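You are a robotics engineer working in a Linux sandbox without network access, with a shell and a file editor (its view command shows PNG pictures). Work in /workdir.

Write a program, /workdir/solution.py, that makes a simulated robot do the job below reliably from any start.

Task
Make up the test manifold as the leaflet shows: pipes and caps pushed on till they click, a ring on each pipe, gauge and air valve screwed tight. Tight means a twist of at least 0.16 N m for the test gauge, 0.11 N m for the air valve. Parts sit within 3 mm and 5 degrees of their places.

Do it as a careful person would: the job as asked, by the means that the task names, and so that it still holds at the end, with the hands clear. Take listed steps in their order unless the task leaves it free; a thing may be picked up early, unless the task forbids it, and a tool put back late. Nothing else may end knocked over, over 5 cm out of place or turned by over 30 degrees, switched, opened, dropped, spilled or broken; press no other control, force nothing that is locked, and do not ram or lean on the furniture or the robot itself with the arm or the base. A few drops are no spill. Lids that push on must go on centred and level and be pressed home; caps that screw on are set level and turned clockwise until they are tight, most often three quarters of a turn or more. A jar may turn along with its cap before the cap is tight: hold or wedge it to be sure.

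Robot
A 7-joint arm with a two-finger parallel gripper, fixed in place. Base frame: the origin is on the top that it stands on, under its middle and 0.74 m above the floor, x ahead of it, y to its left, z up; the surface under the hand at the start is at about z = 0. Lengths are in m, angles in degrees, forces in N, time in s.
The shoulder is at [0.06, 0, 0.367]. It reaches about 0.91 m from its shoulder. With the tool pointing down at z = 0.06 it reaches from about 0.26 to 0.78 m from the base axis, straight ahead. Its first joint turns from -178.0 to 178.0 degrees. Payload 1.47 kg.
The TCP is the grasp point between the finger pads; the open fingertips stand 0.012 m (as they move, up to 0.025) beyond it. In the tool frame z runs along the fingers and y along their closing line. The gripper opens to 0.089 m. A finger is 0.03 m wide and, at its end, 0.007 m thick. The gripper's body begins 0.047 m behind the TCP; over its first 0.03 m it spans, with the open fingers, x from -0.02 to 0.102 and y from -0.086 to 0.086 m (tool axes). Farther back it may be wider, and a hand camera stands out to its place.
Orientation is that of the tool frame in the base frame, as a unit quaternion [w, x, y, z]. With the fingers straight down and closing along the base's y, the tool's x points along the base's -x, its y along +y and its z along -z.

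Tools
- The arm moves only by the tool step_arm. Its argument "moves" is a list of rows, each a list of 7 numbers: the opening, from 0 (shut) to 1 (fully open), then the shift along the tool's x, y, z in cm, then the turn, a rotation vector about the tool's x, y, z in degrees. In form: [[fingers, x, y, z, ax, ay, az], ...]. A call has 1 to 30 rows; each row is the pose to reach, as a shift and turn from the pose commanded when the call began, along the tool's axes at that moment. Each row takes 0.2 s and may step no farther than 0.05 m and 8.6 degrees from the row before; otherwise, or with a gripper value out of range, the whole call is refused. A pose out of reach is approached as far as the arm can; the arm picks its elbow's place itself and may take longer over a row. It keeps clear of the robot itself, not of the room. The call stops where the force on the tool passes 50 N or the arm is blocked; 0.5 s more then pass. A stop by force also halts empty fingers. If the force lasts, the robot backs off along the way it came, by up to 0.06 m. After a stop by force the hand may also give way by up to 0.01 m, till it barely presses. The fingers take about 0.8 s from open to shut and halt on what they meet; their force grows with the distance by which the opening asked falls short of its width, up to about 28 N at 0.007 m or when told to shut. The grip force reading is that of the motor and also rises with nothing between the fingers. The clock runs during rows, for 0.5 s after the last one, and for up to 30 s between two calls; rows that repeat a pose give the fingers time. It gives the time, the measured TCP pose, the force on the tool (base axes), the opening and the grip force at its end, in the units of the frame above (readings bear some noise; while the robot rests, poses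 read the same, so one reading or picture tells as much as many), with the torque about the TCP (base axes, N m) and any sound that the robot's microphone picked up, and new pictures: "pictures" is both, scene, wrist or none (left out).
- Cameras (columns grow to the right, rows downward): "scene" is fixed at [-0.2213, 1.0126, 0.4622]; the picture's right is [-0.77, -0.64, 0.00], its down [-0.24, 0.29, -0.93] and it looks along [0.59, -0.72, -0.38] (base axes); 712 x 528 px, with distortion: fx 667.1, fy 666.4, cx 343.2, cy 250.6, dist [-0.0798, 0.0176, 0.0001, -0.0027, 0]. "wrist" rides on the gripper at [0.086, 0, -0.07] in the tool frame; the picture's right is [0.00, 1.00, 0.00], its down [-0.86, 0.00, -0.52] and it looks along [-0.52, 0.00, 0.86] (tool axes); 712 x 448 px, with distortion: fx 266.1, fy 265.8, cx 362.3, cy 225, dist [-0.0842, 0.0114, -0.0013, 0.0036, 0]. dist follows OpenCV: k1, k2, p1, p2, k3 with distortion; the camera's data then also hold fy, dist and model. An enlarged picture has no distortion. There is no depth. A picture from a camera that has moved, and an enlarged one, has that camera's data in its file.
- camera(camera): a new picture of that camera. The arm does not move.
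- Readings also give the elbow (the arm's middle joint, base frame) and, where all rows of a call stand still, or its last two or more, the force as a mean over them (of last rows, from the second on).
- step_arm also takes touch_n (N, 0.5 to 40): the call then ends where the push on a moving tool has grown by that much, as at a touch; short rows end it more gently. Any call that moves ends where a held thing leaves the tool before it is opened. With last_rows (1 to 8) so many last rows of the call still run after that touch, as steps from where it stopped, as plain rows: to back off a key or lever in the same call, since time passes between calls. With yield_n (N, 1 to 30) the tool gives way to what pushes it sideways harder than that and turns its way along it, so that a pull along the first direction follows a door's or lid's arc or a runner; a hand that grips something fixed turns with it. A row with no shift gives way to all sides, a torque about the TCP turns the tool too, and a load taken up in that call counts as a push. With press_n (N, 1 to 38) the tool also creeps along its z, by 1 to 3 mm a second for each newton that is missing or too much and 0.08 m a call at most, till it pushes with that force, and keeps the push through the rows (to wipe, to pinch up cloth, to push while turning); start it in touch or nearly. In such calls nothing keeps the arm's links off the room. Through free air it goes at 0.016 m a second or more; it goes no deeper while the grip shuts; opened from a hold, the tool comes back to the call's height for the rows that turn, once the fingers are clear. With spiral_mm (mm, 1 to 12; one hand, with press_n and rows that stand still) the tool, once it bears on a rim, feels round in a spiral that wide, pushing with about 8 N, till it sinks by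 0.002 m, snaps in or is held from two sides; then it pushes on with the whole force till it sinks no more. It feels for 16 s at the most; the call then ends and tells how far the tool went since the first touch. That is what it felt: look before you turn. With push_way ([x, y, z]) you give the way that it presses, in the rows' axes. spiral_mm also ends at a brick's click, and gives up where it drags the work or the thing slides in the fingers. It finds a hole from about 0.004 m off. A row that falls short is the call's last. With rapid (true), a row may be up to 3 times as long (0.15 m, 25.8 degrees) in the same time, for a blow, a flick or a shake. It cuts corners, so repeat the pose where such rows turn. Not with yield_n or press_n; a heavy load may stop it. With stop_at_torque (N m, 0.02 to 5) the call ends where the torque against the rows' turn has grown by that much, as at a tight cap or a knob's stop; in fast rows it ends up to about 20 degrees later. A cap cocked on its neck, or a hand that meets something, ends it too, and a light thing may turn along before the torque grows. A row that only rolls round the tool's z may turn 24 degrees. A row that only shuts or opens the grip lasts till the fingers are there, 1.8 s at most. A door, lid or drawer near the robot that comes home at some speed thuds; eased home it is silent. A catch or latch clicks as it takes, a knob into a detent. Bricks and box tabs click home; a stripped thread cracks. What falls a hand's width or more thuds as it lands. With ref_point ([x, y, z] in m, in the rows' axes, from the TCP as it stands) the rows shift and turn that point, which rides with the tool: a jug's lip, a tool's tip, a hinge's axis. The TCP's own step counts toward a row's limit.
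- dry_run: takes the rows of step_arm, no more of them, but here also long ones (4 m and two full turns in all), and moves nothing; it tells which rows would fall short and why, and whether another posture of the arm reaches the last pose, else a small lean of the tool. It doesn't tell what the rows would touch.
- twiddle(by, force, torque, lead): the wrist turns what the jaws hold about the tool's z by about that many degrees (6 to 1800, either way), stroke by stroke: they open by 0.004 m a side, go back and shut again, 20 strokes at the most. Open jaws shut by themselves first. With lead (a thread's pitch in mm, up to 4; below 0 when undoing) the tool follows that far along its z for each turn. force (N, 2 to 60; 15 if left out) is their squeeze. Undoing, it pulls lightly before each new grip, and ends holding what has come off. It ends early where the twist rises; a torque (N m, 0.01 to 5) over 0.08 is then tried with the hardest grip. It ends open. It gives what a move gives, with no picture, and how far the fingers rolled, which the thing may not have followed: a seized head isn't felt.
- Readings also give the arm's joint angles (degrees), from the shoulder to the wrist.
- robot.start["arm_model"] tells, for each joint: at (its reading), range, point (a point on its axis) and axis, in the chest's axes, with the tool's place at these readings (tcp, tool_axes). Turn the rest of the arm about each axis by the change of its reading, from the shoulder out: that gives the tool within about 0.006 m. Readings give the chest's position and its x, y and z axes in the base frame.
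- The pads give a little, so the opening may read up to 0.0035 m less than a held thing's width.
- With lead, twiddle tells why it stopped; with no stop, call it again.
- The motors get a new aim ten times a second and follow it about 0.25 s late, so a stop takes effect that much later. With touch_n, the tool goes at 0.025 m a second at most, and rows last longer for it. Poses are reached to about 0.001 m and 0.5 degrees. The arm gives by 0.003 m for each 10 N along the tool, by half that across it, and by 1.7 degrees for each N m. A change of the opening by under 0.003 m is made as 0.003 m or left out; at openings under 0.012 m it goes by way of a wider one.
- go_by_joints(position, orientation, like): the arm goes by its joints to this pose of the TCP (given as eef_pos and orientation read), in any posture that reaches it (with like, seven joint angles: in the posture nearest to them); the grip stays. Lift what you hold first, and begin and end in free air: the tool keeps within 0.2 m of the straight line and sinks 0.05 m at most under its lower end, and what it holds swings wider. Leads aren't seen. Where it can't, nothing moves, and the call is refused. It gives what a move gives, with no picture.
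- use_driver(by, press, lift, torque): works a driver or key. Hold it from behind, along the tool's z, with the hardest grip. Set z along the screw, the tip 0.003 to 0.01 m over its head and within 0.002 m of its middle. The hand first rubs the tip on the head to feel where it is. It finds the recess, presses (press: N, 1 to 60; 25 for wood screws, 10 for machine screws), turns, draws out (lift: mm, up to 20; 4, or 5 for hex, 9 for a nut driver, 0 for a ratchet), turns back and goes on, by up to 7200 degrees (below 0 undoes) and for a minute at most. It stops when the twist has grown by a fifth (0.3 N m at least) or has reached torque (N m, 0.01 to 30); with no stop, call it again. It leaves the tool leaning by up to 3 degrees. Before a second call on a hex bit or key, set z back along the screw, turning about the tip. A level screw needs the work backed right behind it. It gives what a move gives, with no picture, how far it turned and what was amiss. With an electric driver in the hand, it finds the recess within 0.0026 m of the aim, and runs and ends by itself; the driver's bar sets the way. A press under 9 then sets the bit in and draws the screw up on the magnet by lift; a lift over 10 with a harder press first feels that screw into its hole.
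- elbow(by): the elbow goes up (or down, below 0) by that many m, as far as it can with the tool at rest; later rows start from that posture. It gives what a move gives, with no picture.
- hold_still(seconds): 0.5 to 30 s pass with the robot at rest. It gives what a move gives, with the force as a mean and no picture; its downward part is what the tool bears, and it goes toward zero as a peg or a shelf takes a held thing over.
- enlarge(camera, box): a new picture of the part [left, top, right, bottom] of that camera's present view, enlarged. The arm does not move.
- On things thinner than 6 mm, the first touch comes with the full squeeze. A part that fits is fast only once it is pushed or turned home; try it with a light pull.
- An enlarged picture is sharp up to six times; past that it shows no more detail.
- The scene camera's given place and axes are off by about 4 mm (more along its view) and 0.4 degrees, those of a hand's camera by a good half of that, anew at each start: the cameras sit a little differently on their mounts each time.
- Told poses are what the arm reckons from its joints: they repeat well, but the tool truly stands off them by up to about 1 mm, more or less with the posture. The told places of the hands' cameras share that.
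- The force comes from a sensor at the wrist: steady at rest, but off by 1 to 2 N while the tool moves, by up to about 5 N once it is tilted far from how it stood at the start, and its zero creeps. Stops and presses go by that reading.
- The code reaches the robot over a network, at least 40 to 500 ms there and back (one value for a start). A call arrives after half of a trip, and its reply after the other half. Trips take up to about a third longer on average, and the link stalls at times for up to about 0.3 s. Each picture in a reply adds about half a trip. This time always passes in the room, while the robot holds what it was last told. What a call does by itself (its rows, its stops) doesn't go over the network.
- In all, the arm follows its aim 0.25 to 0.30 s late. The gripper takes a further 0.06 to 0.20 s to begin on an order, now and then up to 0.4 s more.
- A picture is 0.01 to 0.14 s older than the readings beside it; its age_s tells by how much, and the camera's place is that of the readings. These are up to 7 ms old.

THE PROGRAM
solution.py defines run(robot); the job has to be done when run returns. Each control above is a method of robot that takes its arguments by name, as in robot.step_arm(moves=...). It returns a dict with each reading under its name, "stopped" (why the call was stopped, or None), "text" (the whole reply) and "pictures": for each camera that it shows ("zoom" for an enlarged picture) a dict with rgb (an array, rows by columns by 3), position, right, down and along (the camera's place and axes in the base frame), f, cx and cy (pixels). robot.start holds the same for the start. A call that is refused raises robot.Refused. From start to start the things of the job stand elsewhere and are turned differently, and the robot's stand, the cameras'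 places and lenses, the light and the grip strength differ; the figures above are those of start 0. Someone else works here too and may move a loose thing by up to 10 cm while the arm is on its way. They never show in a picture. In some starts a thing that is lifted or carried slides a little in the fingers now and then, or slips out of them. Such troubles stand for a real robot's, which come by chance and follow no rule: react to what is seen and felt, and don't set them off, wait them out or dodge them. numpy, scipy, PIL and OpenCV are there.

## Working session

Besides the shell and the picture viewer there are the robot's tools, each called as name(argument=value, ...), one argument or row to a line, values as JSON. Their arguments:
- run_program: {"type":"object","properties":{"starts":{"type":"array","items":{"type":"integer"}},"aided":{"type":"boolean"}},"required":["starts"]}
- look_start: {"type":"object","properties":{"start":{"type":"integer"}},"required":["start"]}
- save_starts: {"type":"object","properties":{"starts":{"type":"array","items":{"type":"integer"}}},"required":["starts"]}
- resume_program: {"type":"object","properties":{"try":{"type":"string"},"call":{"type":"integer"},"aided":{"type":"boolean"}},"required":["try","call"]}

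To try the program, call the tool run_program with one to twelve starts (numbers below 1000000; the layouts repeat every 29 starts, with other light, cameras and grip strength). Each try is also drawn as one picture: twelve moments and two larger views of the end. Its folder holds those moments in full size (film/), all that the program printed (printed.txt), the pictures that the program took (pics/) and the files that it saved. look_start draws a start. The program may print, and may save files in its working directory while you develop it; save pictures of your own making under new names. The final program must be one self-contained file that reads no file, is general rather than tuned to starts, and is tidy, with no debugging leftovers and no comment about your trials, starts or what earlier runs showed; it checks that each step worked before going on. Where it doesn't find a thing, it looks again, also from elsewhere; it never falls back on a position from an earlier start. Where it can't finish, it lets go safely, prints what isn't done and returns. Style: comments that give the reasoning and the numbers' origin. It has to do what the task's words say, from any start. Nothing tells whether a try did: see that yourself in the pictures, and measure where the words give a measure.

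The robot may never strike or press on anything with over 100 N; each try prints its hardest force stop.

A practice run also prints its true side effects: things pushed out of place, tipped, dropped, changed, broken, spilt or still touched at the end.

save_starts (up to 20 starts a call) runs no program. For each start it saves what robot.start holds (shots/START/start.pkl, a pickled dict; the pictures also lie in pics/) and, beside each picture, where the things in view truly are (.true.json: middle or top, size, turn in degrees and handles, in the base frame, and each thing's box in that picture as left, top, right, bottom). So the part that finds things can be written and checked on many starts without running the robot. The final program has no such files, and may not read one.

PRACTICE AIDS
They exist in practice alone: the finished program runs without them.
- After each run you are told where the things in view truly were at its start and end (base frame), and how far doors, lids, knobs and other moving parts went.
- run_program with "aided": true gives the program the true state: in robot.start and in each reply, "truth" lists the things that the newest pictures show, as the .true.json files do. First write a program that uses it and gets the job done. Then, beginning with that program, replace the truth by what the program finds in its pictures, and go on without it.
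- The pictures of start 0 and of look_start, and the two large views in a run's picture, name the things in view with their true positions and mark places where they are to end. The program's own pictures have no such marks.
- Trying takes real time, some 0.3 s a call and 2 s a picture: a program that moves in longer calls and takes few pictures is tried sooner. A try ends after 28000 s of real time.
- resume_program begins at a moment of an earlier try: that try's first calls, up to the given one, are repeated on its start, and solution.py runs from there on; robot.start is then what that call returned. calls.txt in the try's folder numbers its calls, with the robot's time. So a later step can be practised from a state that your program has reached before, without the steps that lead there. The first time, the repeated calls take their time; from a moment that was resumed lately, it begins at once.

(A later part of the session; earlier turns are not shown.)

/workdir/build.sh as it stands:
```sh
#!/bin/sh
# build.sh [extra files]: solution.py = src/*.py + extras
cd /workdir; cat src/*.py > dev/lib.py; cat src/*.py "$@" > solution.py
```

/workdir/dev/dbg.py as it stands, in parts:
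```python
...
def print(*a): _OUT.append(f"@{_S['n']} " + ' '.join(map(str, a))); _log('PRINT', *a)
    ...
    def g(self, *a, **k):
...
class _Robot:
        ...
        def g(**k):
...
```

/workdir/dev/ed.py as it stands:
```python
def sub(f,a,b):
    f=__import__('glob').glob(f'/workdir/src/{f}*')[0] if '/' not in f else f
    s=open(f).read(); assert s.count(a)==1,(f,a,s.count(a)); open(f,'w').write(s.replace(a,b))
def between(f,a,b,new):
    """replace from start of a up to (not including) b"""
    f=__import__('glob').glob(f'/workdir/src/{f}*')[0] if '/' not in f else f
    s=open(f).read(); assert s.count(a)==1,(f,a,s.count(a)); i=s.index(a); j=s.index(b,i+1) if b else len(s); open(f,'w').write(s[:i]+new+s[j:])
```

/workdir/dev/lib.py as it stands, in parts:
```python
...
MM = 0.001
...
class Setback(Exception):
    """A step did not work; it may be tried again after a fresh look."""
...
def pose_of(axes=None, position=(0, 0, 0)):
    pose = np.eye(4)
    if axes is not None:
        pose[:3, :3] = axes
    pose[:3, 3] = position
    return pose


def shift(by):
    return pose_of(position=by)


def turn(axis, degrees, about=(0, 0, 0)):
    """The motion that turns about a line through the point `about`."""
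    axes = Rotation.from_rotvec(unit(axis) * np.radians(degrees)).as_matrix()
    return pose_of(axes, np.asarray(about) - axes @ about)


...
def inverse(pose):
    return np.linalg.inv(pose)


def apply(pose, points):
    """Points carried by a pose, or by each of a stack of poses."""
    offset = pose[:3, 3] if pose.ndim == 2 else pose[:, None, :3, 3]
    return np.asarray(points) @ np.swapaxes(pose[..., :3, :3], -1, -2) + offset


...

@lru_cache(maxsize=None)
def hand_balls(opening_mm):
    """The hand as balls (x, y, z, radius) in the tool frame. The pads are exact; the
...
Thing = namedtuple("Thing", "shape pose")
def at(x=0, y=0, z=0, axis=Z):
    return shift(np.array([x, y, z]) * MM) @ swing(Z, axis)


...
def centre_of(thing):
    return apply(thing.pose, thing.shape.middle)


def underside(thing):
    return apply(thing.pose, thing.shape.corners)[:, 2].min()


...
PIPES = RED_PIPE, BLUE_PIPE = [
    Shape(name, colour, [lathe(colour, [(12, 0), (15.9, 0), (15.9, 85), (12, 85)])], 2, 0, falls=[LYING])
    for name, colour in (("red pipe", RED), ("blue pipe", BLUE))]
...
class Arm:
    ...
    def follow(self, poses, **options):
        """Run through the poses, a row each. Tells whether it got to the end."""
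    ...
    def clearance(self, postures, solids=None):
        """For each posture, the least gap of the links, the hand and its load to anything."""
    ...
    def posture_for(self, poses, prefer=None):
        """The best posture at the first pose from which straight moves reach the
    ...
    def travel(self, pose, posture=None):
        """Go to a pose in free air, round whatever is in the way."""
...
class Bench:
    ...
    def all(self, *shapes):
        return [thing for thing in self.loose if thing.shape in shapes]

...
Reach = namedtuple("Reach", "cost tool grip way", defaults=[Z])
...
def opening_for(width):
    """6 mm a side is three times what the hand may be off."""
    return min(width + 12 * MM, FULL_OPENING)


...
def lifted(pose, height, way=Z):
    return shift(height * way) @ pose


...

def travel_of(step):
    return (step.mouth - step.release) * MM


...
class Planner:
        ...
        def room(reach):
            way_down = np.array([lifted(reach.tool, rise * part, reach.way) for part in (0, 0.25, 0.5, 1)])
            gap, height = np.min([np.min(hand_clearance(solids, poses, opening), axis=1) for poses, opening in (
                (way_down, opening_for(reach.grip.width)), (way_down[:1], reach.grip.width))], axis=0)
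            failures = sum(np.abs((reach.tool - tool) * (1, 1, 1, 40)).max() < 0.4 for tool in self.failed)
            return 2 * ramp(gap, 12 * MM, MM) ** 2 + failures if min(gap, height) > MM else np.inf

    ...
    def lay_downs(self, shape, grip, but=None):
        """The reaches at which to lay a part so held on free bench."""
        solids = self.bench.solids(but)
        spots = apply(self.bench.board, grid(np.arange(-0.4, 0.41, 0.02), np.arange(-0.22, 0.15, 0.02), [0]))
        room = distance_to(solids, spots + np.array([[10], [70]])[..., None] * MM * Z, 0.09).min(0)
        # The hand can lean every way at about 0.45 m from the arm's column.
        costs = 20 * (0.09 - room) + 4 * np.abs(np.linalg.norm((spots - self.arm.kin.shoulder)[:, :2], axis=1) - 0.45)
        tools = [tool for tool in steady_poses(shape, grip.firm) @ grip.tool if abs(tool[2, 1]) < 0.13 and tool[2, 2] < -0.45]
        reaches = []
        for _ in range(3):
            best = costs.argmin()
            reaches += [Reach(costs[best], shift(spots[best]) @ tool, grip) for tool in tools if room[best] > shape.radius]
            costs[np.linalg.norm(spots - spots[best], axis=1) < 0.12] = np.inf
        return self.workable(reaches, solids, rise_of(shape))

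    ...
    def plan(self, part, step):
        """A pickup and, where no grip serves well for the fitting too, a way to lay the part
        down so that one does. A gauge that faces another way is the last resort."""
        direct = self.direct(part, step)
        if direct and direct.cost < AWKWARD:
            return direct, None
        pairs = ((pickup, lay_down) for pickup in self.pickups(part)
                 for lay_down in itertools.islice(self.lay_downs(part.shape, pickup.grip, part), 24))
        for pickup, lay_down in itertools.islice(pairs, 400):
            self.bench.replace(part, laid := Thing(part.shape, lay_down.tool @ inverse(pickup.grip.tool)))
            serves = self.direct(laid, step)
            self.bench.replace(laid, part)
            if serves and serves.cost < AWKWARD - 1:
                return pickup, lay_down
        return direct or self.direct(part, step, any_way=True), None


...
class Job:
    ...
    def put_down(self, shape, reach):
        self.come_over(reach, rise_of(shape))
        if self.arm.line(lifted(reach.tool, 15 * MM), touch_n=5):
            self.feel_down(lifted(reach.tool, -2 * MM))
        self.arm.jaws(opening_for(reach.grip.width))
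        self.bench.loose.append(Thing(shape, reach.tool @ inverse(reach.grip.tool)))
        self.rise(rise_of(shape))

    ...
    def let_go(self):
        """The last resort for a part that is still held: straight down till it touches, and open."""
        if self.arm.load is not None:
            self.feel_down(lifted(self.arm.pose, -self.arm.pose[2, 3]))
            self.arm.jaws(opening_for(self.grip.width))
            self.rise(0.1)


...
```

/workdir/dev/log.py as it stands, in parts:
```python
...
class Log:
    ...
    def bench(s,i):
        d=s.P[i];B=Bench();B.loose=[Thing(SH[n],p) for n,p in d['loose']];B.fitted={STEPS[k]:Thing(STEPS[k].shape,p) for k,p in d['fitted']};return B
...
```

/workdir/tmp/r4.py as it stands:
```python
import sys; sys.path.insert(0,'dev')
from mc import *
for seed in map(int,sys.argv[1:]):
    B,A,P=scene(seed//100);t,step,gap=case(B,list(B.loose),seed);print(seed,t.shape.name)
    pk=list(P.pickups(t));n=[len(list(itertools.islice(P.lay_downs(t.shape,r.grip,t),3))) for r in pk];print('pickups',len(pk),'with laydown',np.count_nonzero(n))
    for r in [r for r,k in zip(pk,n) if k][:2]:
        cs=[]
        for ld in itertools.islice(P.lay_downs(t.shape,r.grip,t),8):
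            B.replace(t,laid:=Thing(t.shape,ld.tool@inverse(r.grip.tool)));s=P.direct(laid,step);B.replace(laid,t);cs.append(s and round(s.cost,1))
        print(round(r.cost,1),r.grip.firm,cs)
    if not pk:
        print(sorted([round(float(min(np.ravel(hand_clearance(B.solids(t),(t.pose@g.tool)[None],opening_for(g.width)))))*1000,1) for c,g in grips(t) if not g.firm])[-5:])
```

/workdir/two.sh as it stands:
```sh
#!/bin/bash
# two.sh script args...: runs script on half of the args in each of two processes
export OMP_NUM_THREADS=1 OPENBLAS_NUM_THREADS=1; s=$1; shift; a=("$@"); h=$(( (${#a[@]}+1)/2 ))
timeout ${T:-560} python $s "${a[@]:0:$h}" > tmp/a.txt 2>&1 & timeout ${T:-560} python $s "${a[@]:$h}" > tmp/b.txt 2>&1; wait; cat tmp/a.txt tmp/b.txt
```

```bash
cd /workdir && PYTHONPATH=dev python - <<'EOF'
from ed import *
between('70','''@lru_cache(maxsize=None)
def steady_poses''','''def travel_of(step):''','''def on_bench(shape, pose):
    return Thing(shape, lifted(pose, -underside(Thing(shape, pose))))


@lru_cache(maxsize=None)
def steady_poses(shape):
    """The poses over the origin in which a part may be left: low ones, and a pipe on its end."""
    things = [on_bench(shape, turn(Z, yaw) @ rest @ turn(Z, roll) @ shift(-shape.middle))
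              for rest in (UPRIGHT, LYING) for roll in range(0, 360, min(shape.fold or 15, 180))
              for yaw in range(0, 360, 30)]
    return np.array([thing.pose for thing in things if centre_of(thing)[2] < 15 * MM or shape in PIPES])


''')
sub('70','''        tools = [tool for tool in steady_poses(shape, grip.firm) @ grip.tool if abs(tool[2, 1]) < 0.13 and tool[2, 2] < -0.45]
''','''        tools = [tool for tool in steady_poses(shape) @ grip.tool if abs(tool[2, 1]) < 0.13 and tool[2, 2] < -0.45]
''')
sub('70','''            reaches += [Reach(costs[best], shift(spots[best]) @ tool, grip) for tool in tools if room[best] > shape.radius]
''','''            # Where the pads stand out below the part, it has to be let go a little higher.
            reaches += [Reach(costs[best] + height / 2, shift(spots[best] + height * MM * Z) @ tool, grip)
                        for tool in tools for height in (0, 8) if room[best] > shape.radius]
''')
sub('70','laid := Thing(part.shape, lay_down.tool','laid := on_bench(part.shape, lay_down.tool')
sub('90','self.bench.loose.append(Thing(shape, reach.tool','self.bench.loose.append(on_bench(shape, reach.tool')
EOF
./build.sh dev/dbg.py; T=280 ./two.sh tmp/r4.py 5206 4805 5201 5205;  MARGIN=6 T=280 ./two.sh dev/mc.py 4802 4811 4817 4819 4914 5200 5217 5223 5225 5229 5301 4801 4906 4909 5216 5311
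```

```text
5206 cap
pickups 181 with laydown 6
2.9 True [np.float64(1.9), np.float64(1.9), np.float64(1.9), np.float64(1.9), np.float64(1.9), np.float64(2.3), np.float64(1.9), np.float64(1.9)]
4.3 True [np.float64(1.9), np.float64(1.9), np.float64(1.9), np.float64(1.9), np.float64(1.9), np.float64(2.3), np.float64(1.9), np.float64(1.9)]
4805 blue pipe
pickups 4 with laydown 4
1.4 True [np.float64(3.3), np.float64(3.3), np.float64(3.3), np.float64(3.3), np.float64(3.3), np.float64(3.3), np.float64(3.3), np.float64(3.3)]
2.0 True [np.float64(3.3), np.float64(3.3), np.float64(3.3), np.float64(3.3), np.float64(3.3), np.float64(3.3), np.float64(3.3), np.float64(3.3)]
5201 red pipe
pickups 2 with laydown 2
4.2 True [np.float64(3.3), np.float64(3.3), np.float64(3.3), np.float64(3.3), np.float64(3.3), np.float64(3.3), np.float64(3.3), np.float64(3.3)]
4.2 True [np.float64(3.3), np.float64(3.3), np.float64(3.3), np.float64(3.3), np.float64(3.3), np.float64(3.3), np.float64(3.3), np.float64(3.3)]
5205 cap
pickups 299 with laydown 16
1.6 True [np.float64(1.9), np.float64(1.9), np.float64(1.9), np.float64(1.9), np.float64(1.9), np.float64(2.3), np.float64(1.9), np.float64(1.9)]
1.6 True [np.float64(1.9), np.float64(1.9), np.float64(1.9), np.float64(1.9), np.float64(1.9), np.float64(2.3), np.float64(1.9), np.float64(1.9)]
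4802 rake ring tilt0 h47 board [20. 79. 22.] r623 gap1 manifold pk 0 12s
4811 rake cap tilt90 h-143 board [110.   1.  30.] r645 gap1 manifold pk 0 10s
4817 laid ring tilt90 h118 board [-314.   70.   10.] r437 gap4 peg block pk 1 5s
4819 rake blue pipe tilt90 h3 board [60. -1. 26.] r603 gap1 manifold pk 0 14s
4914 rake cap tilt90 h-7 board [-89.  -3.  30.] r505 gap1 manifold pk 0 13s
5200 rake red pipe tilt90 h111 board [-165.  -32.   26.] r460 gap1 manifold pk 0 4s
5217 rake ring tilt90 h-144 board [ 16. -91.  10.] r300 gap1 manifold pk 0 11s
5223 laid air valve tilt90 h27 board [-96. -74.  27.] r382 gap0 manifold pk 1 8s
5225 rake red pipe tilt90 h-154 board [10. -4. 26.] r380 gap1 manifold pk 0 3s
5229 rake red pipe tilt90 h165 board [-52.  75.  26.] r478 gap1 manifold pk 0 6s
5301 rake red pipe tilt90 h12 board [-36.  96.   8.] r524 gap1 manifold pk 0 5s
4801 NONE blue pipe tilt90 h180 board [ 2. -4. 26.] r555 gap1 manifold pk 0 45s
4906 NONE red pipe tilt90 h-160 board [-15.  -7.  26.] r444 gap1 manifold pk 0 14s
4909 NONE red pipe tilt90 h-173 board [-39.  12.  26.] r475 gap1 manifold pk 0 35s
5216 NONE red pipe tilt90 h167 board [-12.   5.  26.] r398 gap1 manifold pk 0 30s
5311 NONE test gauge tilt75 h17 board [-22. -11.  40.] r471 gap0 manifold pk 0 3s
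```

```bash
cd /workdir && PYTHONPATH=dev python - <<'EOF'
from ed import *
between('70','''        tools = [tool for tool in steady_poses(shape)''','''            costs[np.linalg.norm(spots - spots[best]''','''        # Where the pads stand out below the part, it is let go 8 mm up. On its side it may roll.
        ways = [(height / 2 + (pose[2, 2] < 0.5), lifted(tool, height * MM))
                for pose in steady_poses(shape) for height in (0, 8)
                if abs((tool := pose @ grip.tool)[2, 1]) < 0.13 and tool[2, 2] < -0.45]
        reaches = []
        for _ in range(3):
            best = costs.argmin()
            if room[best] > shape.radius:
                reaches += [Reach(costs[best] + cost, shift(spots[best]) @ tool, grip) for cost, tool in ways]
''')
EOF
cat > dev/drop.py <<'EOF'

# ======== DEV ONLY: each part is dropped once on its way
_seen = set(); _ins = Job.insert; _cmp = Job.complete; _bad = set()
def _drop(self, step):
    if step not in _seen:
        _seen.add(step); a = self.arm; g = np.random.default_rng(int(abs(a.pose[0, 3]) * 1e5) + len(_seen))
        goal = (self.bench.board @ at(*step.place))[:3, 3]; p = a.pose[:3, 3]
        for f in g.uniform(0, .8) * np.array([1, .7, .4, .2, 0]):
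            q = p + f * (goal - p); q[2] = max(p[2], g.uniform(.12, .25))
            if (np.abs(apply(inverse(self.bench.board), q)[:2]) < (.17, .07)).all(): continue
            found = a.posture_for([pose_of(a.pose[:3, :3], q)])
            if found and a.clearance(found[0][None])[0] > .02:
                a.travel(pose_of(a.pose[:3, :3], q), found[0]); break
        # let go while moving and turning, so that it tumbles
        up = [a.aim @ shift(-.002 * k * Z) @ turn(Y, 5 * k * g.choice([1])) for k in (1, 2, 3)]
        a.load = None; a.follow(up[:2]); a.opening = opening_for(self.grip.width); a.follow(up[2:] + up[::-1])
        raise Setback("DROP")
    return _ins(self, step)
def _complete(self, step):
    if step.place in _bad: return
    try: _cmp(self, step)
    except Setback as e:
        print('GAVE UP', e); self.let_go()
        if step.shape in PIPES: _bad.add(step.place)
Job.insert = _drop; Job.complete = _complete
EOF
./build.sh dev/dbg.py dev/drop.py; T=500 ./two.sh dev/dry.py 0 3 7 13 16 21 | tail -20
```

```text
0 43s 116 joint moves
3 56s 100 joint moves
7 36s 99 joint moves
13 50s 107 joint moves
16 37s 91 joint moves
21 47s 100 joint moves
```

run_program(
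  starts=[0,1,2,4],
  aided=true,
)

```text
start 0: the program ran to its end; ended at 2667 s after 1558 calls; force stops 0; side effects: none; picture: runs/025_start0/film.png
truly, at the start (base frame, m): black crimp ring middle [0.517, 0.611, 0.004], turned -76.0 degrees; black crimp ring middle [0.191, 0.346, 0.004], turned -85.0 degrees; black crimp ring middle [0.36, 0.723, 0.004], turned 36.0 degrees; black crimp ring middle [0.307, 0.584, 0.004], turned -130.0 degrees; blue pipe stub middle [0.367, 0.621, 0.061], turned -89.0 degrees; blue pipe stub middle [0.427, 0.571, 0.061], turned -89.0 degrees; red pipe stub middle [0.367, 0.571, 0.061], turned -89.0 degrees; red pipe stub middle [0.427, 0.621, 0.061], turned -89.0 degrees; push-fit cap middle [0.476, 0.227, 0.014], turned -172.0 degrees; push-fit cap middle [0.308, 0.094, 0.014], turned 158.0 degrees; push-fit cap middle [0.361, -0.076, 0.014], turned 72.0 degrees; push-fit cap middle [0.221, -0.084, 0.014], turned -161.0 degrees; test gauge middle [0.328, 0.011, 0.012], turned -50.0 degrees; gauge block middle [0.42, 0.04, 0.01], turned -90.0 degrees; leaflet middle [0.621, 0.315, 0.133], turned -92.0 degrees; thread tape spool middle [0.65, -0.1, 0.008], turned -90.0 degrees
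truly, at the end (base frame, m): black crimp ring middle [0.391, 0.205, 0.086], turned 43.0 degrees; black crimp ring middle [0.31, 0.25, 0.086], turned 94.0 degrees; black crimp ring middle [0.39, 0.294, 0.086], turned 119.0 degrees; black crimp ring middle [0.31, 0.339, 0.086], turned 31.0 degrees; blue pipe stub middle [0.31, 0.25, 0.125], turned 117.0 degrees; blue pipe stub middle [0.31, 0.34, 0.125], turned 120.0 degrees; red pipe stub middle [0.39, 0.205, 0.125], turned 77.0 degrees; red pipe stub middle [0.39, 0.295, 0.125], turned 90.0 degrees; push-fit cap middle [0.39, 0.295, 0.159], turned 112.0 degrees; push-fit cap middle [-0.078, 0.171, 0.013], turned -7.0 degrees; push-fit cap middle [0.39, 0.205, 0.159], turned -18.0 degrees; push-fit cap middle [0.31, 0.34, 0.159], turned -15.0 degrees; test gauge middle [0.39, 0.385, 0.097], turned -90.0 degrees; air valve middle [0.31, 0.43, 0.083], turned -161.0 degrees; thread tape spool middle [0.65, -0.1, 0.008], turned -90.0 degrees; gauge block middle [0.42, 0.04, 0.01], turned -90.0 degrees
@56 test gauge: DROP
@279 air valve: DROP
@411 red pipe: DROP
@484 red pipe: DROP
@581 blue pipe: DROP
@657 blue pipe: DROP
@731 ring: DROP
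@770 ring: the ring does not go on
@845 ring: DROP
@902 ring: DROP
@959 ring: DROP
@1023 cap: DROP
@1099 cap: DROP
@1194 cap: DROP
@1315 cap: no cap is found that the hand can take
@1380 cap: no cap is found that the hand can take
@1450 cap: no cap is found that the hand can take
@1468 cap: no cap is found that the hand can take
@1486 cap: no cap is found that the hand can take
@1504 cap: no cap is found that the hand can take
@1522 cap: no cap is found that the hand can take
@1540 cap: no cap is found that the hand can take
@1558 GAVE UP the cap could not be fitted
@1558 The manifold is made up.
calls 1558 pics 316 robot 2667s cpu 658s real 2630s

start 1: the program ran to its end; ended at 4064 s after 1870 calls; force stops 0; side effects: none; picture: runs/025_start1/film.png
truly, at the start (base frame, m): black crimp ring middle [0.645, -0.404, 0.004], turned -18.0 degrees; black crimp ring middle [0.452, -0.463, 0.004], turned 140.0 degrees; black crimp ring middle [0.64, -0.538, 0.004], turned -57.0 degrees; black crimp ring middle [0.455, -0.168, 0.004], turned -137.0 degrees; blue pipe stub middle [0.652, -0.267, 0.061], turned 173.0 degrees; blue pipe stub middle [0.595, -0.321, 0.061], turned 173.0 degrees; red pipe stub middle [0.602, -0.261, 0.061], turned 173.0 degrees; red pipe stub middle [0.645, -0.327, 0.061], turned 173.0 degrees; push-fit cap middle [0.401, -0.179, 0.014], turned 135.0 degrees; push-fit cap middle [0.14, -0.303, 0.014], turned 26.0 degrees; push-fit cap middle [0.01, -0.621, 0.014], turned -22.0 degrees; push-fit cap middle [-0.028, -0.216, 0.014], turned -82.0 degrees; test gauge middle [0.348, -0.478, 0.012], turned -140.0 degrees; air valve middle [0.215, -0.155, 0.009], turned -144.0 degrees; manifold board middle [0.37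, -0.35, 0.041], turned 180.0 degrees; peg block middle [0.623, -0.294, 0.017], turned 173.0 degrees
truly, at the end (base frame, m): 
@49 test gauge: the hand was stopped on its way down to the test gauge
@77 test gauge: the part slipped out of the fingers
@104 test gauge: the part slipped out of the fingers
@156 test gauge: a move was refused: row 1 steps farther than a row can; nothing moved
@274 air valve: the part slipped out of the fingers
@321 air valve: a move was refused: row 1 steps farther than a row can; nothing moved
@480 red pipe: DROP
@570 red pipe: DROP
@647 blue pipe: DROP
@714 blue pipe: no blue pipe is found that the hand can take
@733 blue pipe: no blue pipe is found that the hand can take
@752 blue pipe: no blue pipe is found that the hand can take
@771 blue pipe: no blue pipe is found that the hand can take
@790 blue pipe: no blue pipe is found that the hand can take
@809 blue pipe: no blue pipe is found that the hand can take
@828 blue pipe: no blue pipe is found that the hand can take
@847 blue pipe: no blue pipe is found that the hand can take
@863 GAVE UP the blue pipe could not be fitted
@878 ring: DROP
@939 ring: DROP
@998 ring: DROP
@1057 cap: DROP
@1137 cap: the hand was stopped on its way down to the cap
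@1170 cap: DROP
@1251 cap: DROP
@1306 cap: the cap does not go on
@1457 cap: the cap does not go on
@1548 cap: the cap does not go on
@1619 cap: the cap does not go on
@1691 cap: the cap does not go on
@1775 cap: the cap does not sit right
@1867 The manifold is made up.
calls 1867 pics 397 robot 4063s cpu 595s real 3735s

start 2: the program ran to its end; ended at 3436 s after 1834 calls; force stops 0; side effects: header stub1 on the floor; picture: runs/025_start2/film.png
truly, at the start (base frame, m): black crimp ring middle [0.108, 0.321, 0.004], turned 137.0 degrees; black crimp ring middle [0.072, 0.498, 0.004], turned -57.0 degrees; black crimp ring middle [0.085, 0.454, 0.004], turned -150.0 degrees; black crimp ring middle [0.136, 0.516, 0.004], turned -80.0 degrees; blue pipe stub middle [0.289, 0.55, 0.061], turned -103.0 degrees; blue pipe stub middle [0.335, 0.487, 0.061], turned -103.0 degrees; red pipe stub middle [0.277, 0.501, 0.061], turned -103.0 degrees; red pipe stub middle [0.347, 0.536, 0.061], turned -103.0 degrees; push-fit cap middle [0.132, 0.262, 0.014], turned -40.0 degrees; push-fit cap middle [0.393, -0.031, 0.014], turned -89.0 degrees; push-fit cap middle [0.386, 0.266, 0.014], turned 31.0 degrees; push-fit cap middle [0.388, 0.151, 0.014], turned 68.0 degrees; test gauge middle [0.361, -0.178, 0.012], turned 168.0 degrees; air valve middle [0.197, -0.152, 0.009], turned 61.0 degrees; leaflet middle [0.527, 0.268, 0.133], turned -87.0 degrees; gauge block middle [0.32, -0.01, 0.01], turned -90.0 degrees
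truly, at the end (base frame, m): black crimp ring middle [0.124, 0.362, 0.01], turned 148.0 degrees; black crimp ring middle [0.29, 0.245, 0.086], turned 110.0 degrees; black crimp ring middle [0.29, 0.156, 0.086], turned -143.0 degrees; black crimp ring middle [0.21, 0.29, 0.086], turned 33.0 degrees; blue pipe stub middle [0.21, 0.291, 0.125], turned 90.0 degrees; red pipe stub middle [0.29, 0.156, 0.125], turned 10.0 degrees; red pipe stub middle [0.29, 0.246, 0.125], turned 89.0 degrees; push-fit cap middle [0.29, 0.246, 0.159], turned -131.0 degrees; push-fit cap middle [0.422, 0.206, 0.014], turned 126.0 degrees; push-fit cap middle [0.21, 0.291, 0.159], turned -51.0 degrees; push-fit cap middle [0.29, 0.156, 0.159], turned -75.0 degrees; test gauge middle [0.29, 0.336, 0.097], turned -90.0 degrees; air valve middle [0.21, 0.381, 0.083], turned 120.0 degrees; manifold board middle [0.25, 0.271, 0.041], turned -90.0 degrees; peg block middle [0.312, 0.519, 0.017], turned -103.0 degrees; leaflet middle [0.529, 0.268, 0.133], turned -87.0 degrees
@50 test gauge: DROP
@238 air valve: DROP
@395 red pipe: DROP
@490 red pipe: DROP
@550 red pipe: the red pipe does not come to lie so that it can be fitted
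@608 red pipe: the red pipe does not come to lie so that it can be fitted
@666 red pipe: the red pipe does not come to lie so that it can be fitted
@724 red pipe: the red pipe does not come to lie so that it can be fitted
@817 blue pipe: DROP
@915 blue pipe: DROP
@988 blue pipe: no blue pipe is found that the hand can take
@1060 blue pipe: no blue pipe is found that the hand can take
@1141 blue pipe: no blue pipe is found that the hand can take
@1159 blue pipe: no blue pipe is found that the hand can take
@1177 blue pipe: no blue pipe is found that the hand can take
@1194 blue pipe: no blue pipe is found that the hand can take
@1212 blue pipe: no blue pipe is found that the hand can take
@1229 GAVE UP the blue pipe could not be fitted
@1246 ring: DROP
@1286 ring: the ring does not go on
@1361 ring: DROP
@1421 ring: DROP
@1462 ring: the ring does not go on
@1538 cap: DROP
@1618 cap: DROP
@1696 cap: DROP
@1818 The manifold is made up.
calls 1818 pics 350 robot 3435s cpu 737s real 3081s

start 4: the program ran to its end; ended at 5252 s after 2123 calls; force stops 2, the hardest at 83 N; side effects: header rack was pushed out of place; picture: runs/025_start4/film.png
truly, at the start (base frame, m): black crimp ring middle [0.238, -0.066, 0.004], turned 93.0 degrees; black crimp ring middle [0.368, 0.278, 0.004], turned 117.0 degrees; black crimp ring middle [0.188, -0.168, 0.004], turned -142.0 degrees; black crimp ring middle [0.291, 0.285, 0.004], turned 115.0 degrees; blue pipe stub middle [0.327, 0.155, 0.061], turned -97.0 degrees; blue pipe stub middle [0.38, 0.097, 0.061], turned -97.0 degrees; red pipe stub middle [0.321, 0.105, 0.061], turned -97.0 degrees; red pipe stub middle [0.387, 0.147, 0.061], turned -97.0 degrees; push-fit cap middle [0.196, 0.03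, 0.014], turned 8.0 degrees; push-fit cap middle [0.137, -0.396, 0.014], turned 97.0 degrees; push-fit cap middle [0.546, -0.419, 0.014], turned -77.0 degrees; push-fit cap middle [0.18, -0.119, 0.014], turned -54.0 degrees; test gauge middle [0.453, -0.555, 0.012], turned -28.0 degrees; air valve middle [0.34, -0.372, 0.009], turned -133.0 degrees; gauge block middle [0.42, -0.41, 0.01], turned -90.0 degrees; manifold board middle [0.35, -0.13, 0.041], turned -90.0 degrees
truly, at the end (base frame, m): black crimp ring middle [0.389, -0.155, 0.086], turned -25.0 degrees; black crimp ring middle [0.08, 0.083, 0.01], turned 179.0 degrees; black crimp ring middle [0.388, -0.245, 0.086], turned -151.0 degrees; black crimp ring middle [0.309, -0.109, 0.086], turned -86.0 degrees; blue pipe stub middle [0.309, -0.109, 0.125], turned 180.0 degrees; blue pipe stub middle [0.308, -0.199, 0.125], turned -14.0 degrees; red pipe stub middle [0.387, -0.245, 0.125], turned 119.0 degrees; red pipe stub middle [0.388, -0.155, 0.125], turned 179.0 degrees; push-fit cap middle [0.387, -0.245, 0.159], turned -15.0 degrees; push-fit cap middle [0.309, -0.109, 0.159], turned -92.0 degrees; push-fit cap middle [0.388, -0.155, 0.159], turned -145.0 degrees; test gauge middle [0.313, -0.317, 0.034], turned 91.0 degrees; air valve middle [0.331, -0.368, 0.009], turned 168.0 degrees; leaflet middle [0.5, -0.443, 0.133], turned -100.0 degrees; gauge block middle [0.367, -0.418, 0.01], turned -102.0 degrees; manifold board middle [0.349, -0.129, 0.041], turned -91.0 degrees
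red pipe: DROP
@736 red pipe: DROP
@810 blue pipe: DROP
@910 blue pipe: the blue pipe does not come to lie so that it can be fitted
@987 blue pipe: DROP
@1015 blue pipe: the hand was stopped on its way down to the blue pipe
@1042 blue pipe: the hand was stopped on its way down to the blue pipe
@1069 blue pipe: the hand was stopped on its way down to the blue pipe
@1096 blue pipe: the hand was stopped on its way down to the blue pipe
@1184 ring: DROP
@1248 ring: DROP
@1307 ring: DROP
@1411 ring: DROP
@1427 ring: no ring is found that the hand can take
@1444 ring: no ring is found that the hand can take
@1461 ring: no ring is found that the hand can take
@1478 ring: no ring is found that the hand can take
@1495 ring: no ring is found that the hand can take
@1512 ring: no ring is found that the hand can take
@1529 ring: no ring is found that the hand can take
@1546 GAVE UP the ring could not be fitted
@1564 cap: DROP
@1649 cap: DROP
@1703 cap: the cap does not go on
@1796 cap: the cap does not go on
@1895 cap: DROP
@1960 cap: no cap is found that the hand can take
@1994 cap: no cap is found that the hand can take
@2010 cap: no cap is found that the hand can take
@2028 cap: no cap is found that the hand can take
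@2044 cap: no cap is found that the hand can take
@2061 cap: no cap is found that the hand can take
@2077 cap: no cap is found that the hand can take
@2094 cap: no cap is found that the hand can take
@2110 GAVE UP the cap could not be fitted
@2110 The manifold is made up.
calls 2110 pics 477 robot 5251s cpu 3309s real 6660s
```

```bash
cd /workdir; cat tr.sh; grep "PRINT" runs/025_start4/trace.txt | head -24 | cut -c1-130; grep -n "force on the tool\|passed\|blocked" runs/025_start4/trace.txt | cut -c1-260 | head
```

```text
#!/bin/sh
# tr.sh run from to [width]
awk -v a=$2 -v b=$3 '$1>=a && $1<=b' $(ls -d runs/*$1 | tail -1)/trace.txt | grep -v "check_board\|update\|= loose\|grade <manif\|> set_on\|> fetch\|> pick\|> plan\|> confirm\|< confirm\|> line_up\|> inspect" | sed 's/  */ /g; s/ cpu[0-9]*//; s/stopped in row//' | cut -d' ' -f2,4- | cut -c1-${4:-130}
  72  192.6  PRINT test gauge: DROP
 139  367.5  PRINT test gauge: no test gauge is found that the hand can take
 210  508.1  PRINT test gauge: no test gauge is found that the hand can take
 279  674.1  PRINT test gauge: no test gauge is found that the hand can take
 344  830.9  PRINT test gauge: no test gauge is found that the hand can take
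 360  883.6  PRINT test gauge: no test gauge is found that the hand can take
 377  940.6  PRINT test gauge: no test gauge is found that the hand can take
 393  998.4  PRINT test gauge: no test gauge is found that the hand can take
 410 1054.8 PRINT GAVE UP the test gauge could not be fitted
 420 1107.1  PRINT air valve: the hand was stopped on its way down to the air valve
 447 1186.8  PRINT air valve: the hand was stopped on its way down to the air valve
 474 1266.4  PRINT air valve: the hand was stopped on its way down to the air valve
 501 1345.1  PRINT air valve: the hand was stopped on its way down to the air valve
 528 1424.8  PRINT air valve: the hand was stopped on its way down to the air valve
 555 1504.2  PRINT air valve: the hand was stopped on its way down to the air valve
 584 1585.8  PRINT air valve: the hand was stopped on its way down to the air valve
 612 1668.8  PRINT air valve: the hand was stopped on its way down to the air valve
 629 1697.6 PRINT GAVE UP the air valve could not be fitted
 644 1749.6  PRINT red pipe: DROP
 736 1944.5  PRINT red pipe: DROP
 810 2105.1  PRINT blue pipe: DROP
 910 2336.4  PRINT blue pipe: the blue pipe does not come to lie so that it can be fitted
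 987 2513.1  PRINT blue pipe: DROP
1015 2594.9  PRINT blue pipe: the hand was stopped on its way down to the blue pipe
237: 137  334.0     . J[-16  55 -10  55 -26  73  99]  [ 657.3 -363.5  235.5] F [-0.9  0.6  0.7] Tz 0.09 w 64.4 STOP the force on the tool passed its limit at 83 N (the readings are from after the stop)  
238: 137  334.0     ! look a joint move ended early: the force on the tool passed its limit at 83 N (the readings are from after the stop); the commanded pose is now the measured one
245: 139  367.5    . J[-37  23  -4  97  -9  66  38] OTHERPOSTURE  [ 454.5 -383.   262.7] F [-0.2  1.1  4. ] Tz 0.01 w 64.4 STOP the force on the tool passed its limit at 77 N (the readings are from after the stop)  
246: 139  367.5    ! look a joint move ended early: the force on the tool passed its limit at 77 N (the readings are from after the stop); the commanded pose is now the measured one
```

```bash
cd /workdir && awk '$1>=72 && $1<=139' runs/025_start4/trace.txt | grep -v " \. [0-9J]\|> look \|\. pic" | sed 's/  */ /g' | cut -c1-330 | head -50; grep -n "\. pic" runs/025_start4/trace.txt | awk '{print $2":"$6}' | sed -n '12,45p' | tr '\n' ' '; cat dev/pv.py | head -20; cat dev/tru.py
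```

```text
 72 192.6 ! set_on DROP
 72 192.6 PRINT test gauge: DROP
 72 192.6 > regroup [test gauge (-65, 40)]
 72 192.6 > clear_hand test gauge
 73 193.9 > find_board
 73 193.9 > sees_board [ 351.1 -128.7 -0. ] 0.250 0.450
 76 199.4 > update list list
 76 199.4 = loose leaf[ 616 -132] red [321 106] red [387 149] blue[327 156] blue[380 99] spoo[ 652 -549] tape[640 322] cap[ 138 -395] cap[ 180 -118] cap[196 31] ring[238 -64] ring[ 188 -167] ring[368 280] ring[291 286] gaug[ 422 -409] cap[ 547 -418] air [ 341 -371] mani[ 351 -129] peg [354 127]
 76 199.4 < sees_board True cpu1
 76 199.4 > look_round [ 285.5 -351. 242.9] test gauge
 76 199.4 > circle_round [ 285.5 -351. 0. ] 0.130 0.310 22
 89 220.8 < circle_round list cpu0
 89 220.8 > update list list test gauge
 89 220.8 < update None cpu140
 89 220.8 = loose leaf[ 616 -132] red [321 106] red [387 149] blue[327 156] blue[380 99] spoo[ 652 -549] tape[640 322] cap[196 31] ring[238 -64] ring[368 280] ring[291 286] cap[ 547 -418] mani[ 351 -129] cap[ 137 -395] cap[ 181 -119] air [ 341 -371] ring[ 189 -168] gaug[ 422 -409] peg [354 127]
 89 220.8 < look_round None cpu141
 89 220.8 < regroup None cpu141
 89 220.8 > fetch [test gauge (-65, 40)]
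 89 220.8 > survey
 90 255.2 REFUSED go_by_joints it found no way there; nothing moved
 91 256.9 REFUSED go_by_joints it found no way there; nothing moved
 93 259.7 REFUSED go_by_joints it found no way there; nothing moved
 93 259.7 REFUSED go_by_joints it found no way there; nothing moved
 94 261.8 REFUSED go_by_joints it found no way there; nothing moved
 94 261.8 ! look a joint move was refused: it found no way there; nothing moved
 137 334.0 ! look a joint move ended early: the force on the tool passed its limit at 83 N (the readings are from after the stop); the commanded pose is now the measured one
 137 334.0 < survey list cpu4
 137 334.0 > update list list test gauge
 137 334.0 < update None cpu150
 137 334.0 = loose mani[ 351 -129] leaf[ 616 -132] red [321 106] red [386 147] blue[327 155] blue[380 98] tape[640 321] test[ 319 -318] spoo[ 652 -549] cap[196 31] cap[ 546 -419] cap[ 137 -395] cap[ 180 -118] air [ 340 -371] ring[238 -65] ring[368 278] ring[291 286] ring[ 188 -168] gaug[ 421 -409] peg [353 127]
 139 367.5 ! look a joint move ended early: the force on the tool passed its limit at 77 N (the readings are from after the stop); the commanded pose is now the measured one
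 139 367.5 > rake test gauge
 139 367.5 ! rake no test gauge is found that the hand can take
 139 367.5 ! fetch no test gauge is found that the hand can take
 139 367.5 PRINT test gauge: no test gauge is found that the hand can take
 139 367.5 > regroup [test gauge (-65, 40)]
 139 367.5 > clear_hand test gauge
43:11 47:12 60:13 64:14 76:15 80:16 83:17 86:18 89:19 99:20 102:21 105:22 108:23 111:24 114:25 117:26 120:27 123:28 126:29 129:30 132:31 136:32 143:33 146:34 149:35 153:36 156:37 162:38 168:39 171:40 176:41 179:42 182:43 185:44 """pv.py run:i,i run:i ... [-d] [-h] -> tmp/a.png"""
from log import *
ims=[];lab=[]
for a in sys.argv[1:]:
    if a[0]=='-': continue
    r,I=a.split(':');L=Log(r.replace('s','_start') if 'start' not in r else r)
    for i in map(int,I.split(',')):
        p=L.pic(i);B=L.bench(i);im=p.rgb.copy()
        if '-d' in sys.argv:
            for t in B.things(): draw(p,[t],STAND,im=im)
        ims.append(cv2.resize(im,(712,448)));lab.append(f'{r}:{i}')
n=len(ims);sheet(ims,'/workdir/tmp/a.png',min(n,2 if n<5 else 3 if n<10 else 4),1 if n<3 else .75 if n<5 else .6 if n<10 else .45,lab)
"""tru.py 018s5 SHAPE from to(calls): true vs believed places per picture when they change"""
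from log import *
L=Log(sys.argv[1].replace('s','_start'));sh=getattr(lib,sys.argv[2]);a,b=map(int,sys.argv[3:5]);seen={};old=None
N={GAUGE:'gauge',VALVE:'valve',RING:'ring',CAP:'cap',RED_PIPE:'red',BLUE_PIPE:'blue pipe'}[sh]
for i,d in enumerate(L.P):
    if not a<=d['n']<=b: continue
    T=[tuple((np.array(t['centre'])*1000).round().astype(int).tolist()+[t.get('tilt')]) for t in d['truth'] or [] if N in t['name'] and 'block' not in t['name'] and 'centre' in t]
    new=[t for t in T if not any(np.abs(np.array(t[:3])-s[:3]).max()<3 for s in seen)];seen.update(dict.fromkeys(new))
    K=sorted((centre_of(Thing(sh,p))*100).round().astype(int).tolist() for n,p in d['loose'] if n==sh.name)
    if new or K!=old: print('pic',i,'call',d['n'],'new true',new,'| known cm' ,K if K!=old else '=')
    old=K
```

```bash
cd /workdir && awk '($1>=84 && $1<=99) || ($1>=127 && $1<=143)' runs/025_start4/trace.txt | grep -v "loose\|update\|regroup\|fetch\|rake" | sed 's/  */ /g; s/(the readings.*//' | cut -c1-150; sed -n '134,139p' runs/025_start4/calls.txt | cut -c1-330; export OMP_NUM_THREADS=1; cd dev; python pv.py 025s4:16,17,18,19,31,32
```

```text
 84 215.3 . J[-62 10 0 119 6 61 22] [ 287.5 -383.9 230.5] F [-0.6 0.9 -0.3] Tz -0.02 w 64.4 
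 85 216.6 . 2r [ 0.72 -0. -0. ] [ 287.4 -383.8 230.4] F [-0.5 0.7 -0.4] Tz -0.02 w 64.4 
 86 216.6 . pic 18 [185, 0, 540, 224]
 86 216.6 > look [ 285.5 -351. 0. ] 0.130 0.310 22 180.075
 87 219.6 . J[-48 6 -1 126 -11 56 -45] [ 318.5 -348.9 230.2] F [-0.4 0.6 -0.1] Tz 0.02 w 64.4 
 88 220.8 . 2r [ 0.72 -0. 0. ] [ 318.2 -349.4 230.2] F [-0.5 0.7 -0.3] Tz 0.02 w 64.4 
 89 220.8 . pic 19 [185, 0, 541, 224]
 89 220.8 < circle_round list cpu0
 89 220.8 < look_round None cpu141
 89 220.8 > survey
 89 220.8 > look [110.7 310.7 -0. ] 0.180 0.360 25 20.749
 90 255.2 . J[-10 -46 -12 107 40 101 100] [293.1 44.4 705.1] F [-0.8 0.8 -0.4] Tz -0.14 w 64.4 
 90 255.2 REFUSED go_by_joints it found no way there; nothing moved
 91 256.9 . J[ -9 -62 -14 101 37 88 94] [197.6 9. 831. ] F [-1.1 1. -0.3] Tz -0.19 w 64.4 
 91 256.9 REFUSED go_by_joints it found no way there; nothing moved
 92 258.5 . J[ -9 -70 -16 98 36 81 92] [118.1 -9.6 885.1] F [-1.3 0.6 -0.2] Tz -0.16 w 64.4 
 93 259.7 . J[ -8 -78 -16 95 34 74 90] [ 19.8 -28.3 923.9] F [-0.9 1.1 -0.4] Tz -0.22 w 64.4 
 93 259.7 REFUSED go_by_joints it found no way there; nothing moved
 93 259.7 REFUSED go_by_joints it found no way there; nothing moved
 94 261.8 . J[ -8 -86 -18 91 32 68 87] [-94.8 -47.2 941.9] F [-1.5 1. -0.4] Tz -0.19 w 64.4 
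 94 261.8 REFUSED go_by_joints it found no way there; nothing moved
 94 261.8 ! look a joint move was refused: it found no way there; nothing moved
 94 261.8 > look [111. 90.7 -0. ] 0.180 0.360 25 0.724
 95 265.0 . J[ 18 -74 -14 108 24 72 60] [174.6 1.8 847.2] F [-1.1 0.9 -0.7] Tz -0.21 w 64.4 
 96 267.4 . J[ 44 -62 -8 126 14 74 33] [248.4 177.8 650.6] F [-0.7 0.8 -0.8] Tz -0.12 w 64.4 
 97 269.7 . J[ 98 -39 2 160 -6 80 -19] [ 59.2 176.9 262.9] F [-0.4 0.9 -0.1] Tz -0.01 w 64.4 
 98 271.8 . 2r [ 0.72 -0.01 0.01] [ 59.7 177.4 262.5] F [-0.2 0.7 -0.3] Tz -0.01 w 64.4 
 99 271.8 . pic 20 [188, 0, 541, 222]
 99 271.8 > look [ 111.3 -129.3 -0. ] 0.180 0.360 25 231.624
 127 320.0 . J[ 40 10 -2 125 -42 53 118] [490.9 213.1 232.9] F [-0.6 1. -0.3] Tz -0.01 w 64.4 
 128 322.1 . 2r [ 0.72 -0. 0. ] [491. 211.6 232.8] F [-0.8 0.9 -0.2] Tz 0.0 w 64.4 
 129 322.1 . pic 30 [156, 14, 572, 276]
 129 322.1 > look [ 591.3 -128.6 -0. ] 0.180 0.360 25 286.397
 130 324.4 . J[ 10 -10 -7 151 -62 28 99] [477.9 -20.4 233.7] F [-0.6 0.7 0.2] Tz -0.02 w 64.4 
 131 325.6 . 2r [ 0.72 -0. -0. ] [477.9 -20. 232.9] F [-0.5 1.1 -0.3] Tz -0.04 w 64.4 
 132 325.6 . pic 31 [158, 18, 567, 275]
 132 325.6 > look [ 591.6 -348.6 -0. ] 0.180 0.360 25 266.744
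 133 327.5 . J[ 13 -19 -7 150 -49 36 86] [477.7 -19.9 292.7] F [-0.6 0.8 -0.4] Tz -0.03 w 64.4 
 134 330.6 . J[ -5 58 -8 48 -23 88 116] [ 676.5 -218.8 236. ] F [-3.5 1.2 6.2] Tz 0.09 w 65.2 
 135 331.9 . 2r [ 0.72 -0.01 0. ] [ 676.6 -218.8 236. ] F [-3.2 1.5 6.2] Tz 0.11 w 65.2 
 136 331.9 . pic 32 [153, 16, 571, 279]
 136 331.9 > look [ 591.9 -568.6 -0. ] 0.180 0.360 25 253.087
 137 334.0 . J[-16 55 -10 55 -26 73 99] [ 657.3 -363.5 235.5] F [-0.9 0.6 0.7] Tz 0.09 w 64.4 STOP the force on the tool passed its limit at 83 N 
 137 334.0 ! look a joint move ended early: the force on the tool passed its limit at 83 N 
 137 334.0 < survey list cpu4
 137 334.0 > look [ 319.3 -318. 38.9] 0.080 0.250 20
 138 365.1 . J[-16 48 -10 57 -25 76 96] [ 647.3 -356. 294.3] F [-0.5 0.7 0.5] Tz 0.07 w 64.4 
 139 367.5 . J[-37 23 -4 97 -9 66 38] OTHERPOSTURE [ 454.5 -383. 262.7] F [-0.2 1.1 4. ] Tz 0.01 w 64.4 STOP the force on the tool passed its limit at
 139 367.5 ! look a joint move ended early: the force on the tool passed its limit at 77 N 
 139 367.5 PRINT test gauge: no test gauge is found that the hand can take
 139 367.5 > clear_hand test gauge
 140 368.8 . 2r [ 0.72 -0.98 -0. ] [ 455.1 -382.7 271.8] F [ 0.1 1.1 -0.5] Tz 0.01 w 64.4 
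 140 368.8 > find_board
 140 368.8 > sees_board [ 351.3 -128.9 -0. ] 0.250 0.450
 140 368.8 > look [ 351.3 -128.9 -0. ] 0.250 0.450
 141 371.0 . J[-14 -35 -8 142 -5 70 5] [ 347.9 -126.5 368.7] F [-0.5 0.7 0.1] Tz -0.01 w 64.4 
 142 372.3 . 2r [0.72 0. 0. ] [ 348.4 -126.9 368.5] F [-0.5 0.7 -0. ] Tz -0.01 w 64.4 
 143 372.3 . pic 33 [154, 0, 573, 264]
 143 372.3 < sees_board True cpu1
 143 372.3 > look_round [ 454.5 -383. 262.7] test gauge
 143 372.3 > circle_round [ 454.5 -383. 0. ] 0.130 0.310 22
 143 372.3 > look [ 454.5 -383. 0. ] 0.130 0.310 22 -89.943
134 330.6 s go_by_joints
135 331.9 s step_arm
136 332.2 s enlarge
137 334.0 s go_by_joints
138 365.1 s go_by_joints
139 367.5 s go_by_joints
```

View /workdir/tmp/a.png

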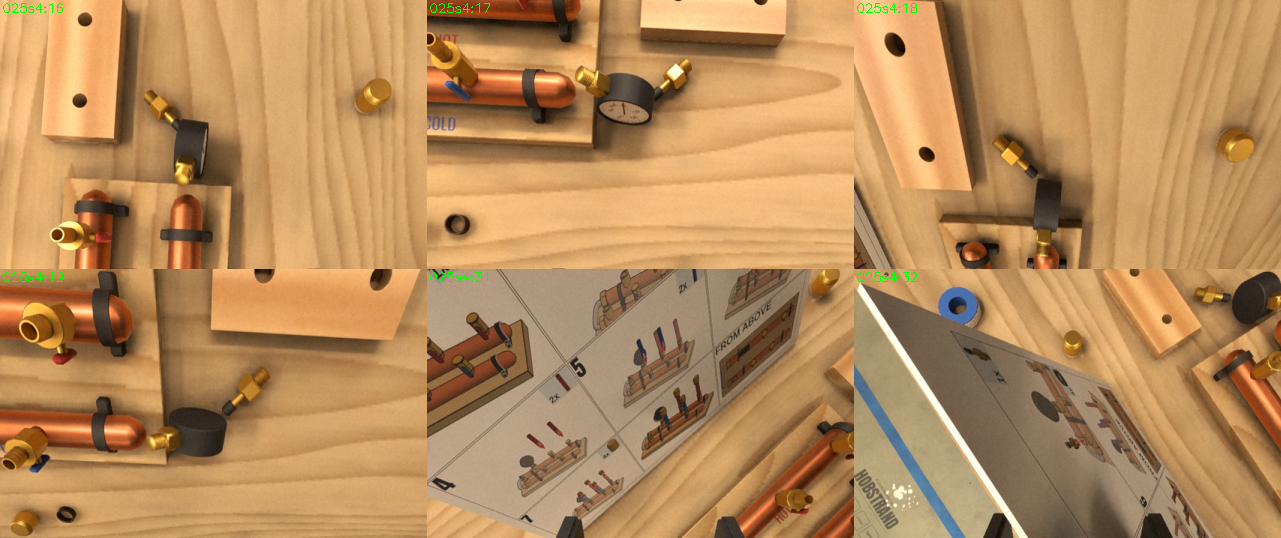

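```bash
cd /workdir; ls runs/025_start4/film | head -20; python - <<'EOF'
import cv2,glob,numpy as np
f=sorted(glob.glob('/workdir/runs/025_start4/film/*'));g=sorted(glob.glob('/workdir/runs/023_start56/film/*'))
ims=[cv2.resize(cv2.imread(x),(640,460)) for x in (f[0],f[-1],g[-1],sorted(glob.glob('/workdir/runs/025_start1/film/*'))[-1])]
cv2.imwrite('/workdir/tmp/a.png',np.vstack([np.hstack(ims[:2]),np.hstack(ims[2:])]))
EOF
```

```text
00_0s.png
01_61s.png
02_170s.png
03_424s.png
04_706s.png
05_1168s.png
06_1648s.png
07_2035s.png
08_2507s.png
09_3468s.png
10_4268s.png
11_5252s.png
```

View /workdir/tmp/a.png

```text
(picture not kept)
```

```bash
cd /workdir; sed -n '/def sketch/,/^class Eye/p' src/50_eye.py
```

```text
    def sketch(self, thing, solids):
        shape, pose = thing
        camera = apply(inverse(pose), self.pose[:3, 3])

        def past_other_pieces(points, pieces):
            hidden = crossings(shape.solids, points, camera)
            hidden[pieces, np.arange(len(points))] = False
            return ~hidden.any(0)

        def in_sight(chosen, points, pieces):
            chosen = np.flatnonzero(chosen)
            return chosen[past_other_pieces(points[chosen], pieces[chosen])
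                          & self.shows(apply(pose, points[chosen]), solids)]

        sight = unit(camera - shape.edge_points)
        facing = ((shape.edge_sides * sight).sum(2) > 0).sum(0)
        edges = in_sight((facing == 1) | (facing == 2) & shape.edge_sharp,
                         shape.edge_points, shape.edge_labels[:, 0])
        outward = unit(np.cross(shape.edge_ways[edges], sight[edges]))
        outward *= np.sign((outward * shape.edge_sides[:, edges].sum(0)).sum(1))[:, None]
        beside = shape.edge_points[edges] + 1.5 * shape.spacing * outward
        outline = past_other_pieces(2 * beside - camera, shape.edge_labels[edges, 0]) & (facing[edges] == 1)
        colours = np.where(shape.edge_labels[edges, 1] == SHINY, shape.colour, shape.edge_labels[edges, 1])
        telling = outline & (colours != PLAIN)
        # Faces seen at a glance are a pixel or two wide, so they count only if there are no others.
        square = (shape.spot_normals * unit(camera - shape.spots)).sum(1)
        spots = in_sight(square > np.clip(np.percentile(square, 80) / 2, 0, 0.3), shape.spots, shape.spot_labels[:, 0])
        return Sketch(shape.edge_points[edges], shape.edge_ways[edges], outline, shape.spots[spots],
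                      shape.spot_labels[spots, 1], beside[telling], colours[telling])


class Eye:
```

```bash
cd /workdir/dev && export OMP_NUM_THREADS=1 OPENBLAS_NUM_THREADS=1; python tru.py 025s4 GAUGE 70 420 | cut -c1-150; awk '$1>=139 && $1<=410' ../runs/025_start4/trace.txt | grep "< plan" | cut -c1-100 | head
```

```text
pic 15 call 76 new true [(311, -321, 34, 135)] | known cm []
pic 33 call 143 new true [] | known cm [[32, -32, 4]]
pic 38 call 162 new true [] | known cm []
```

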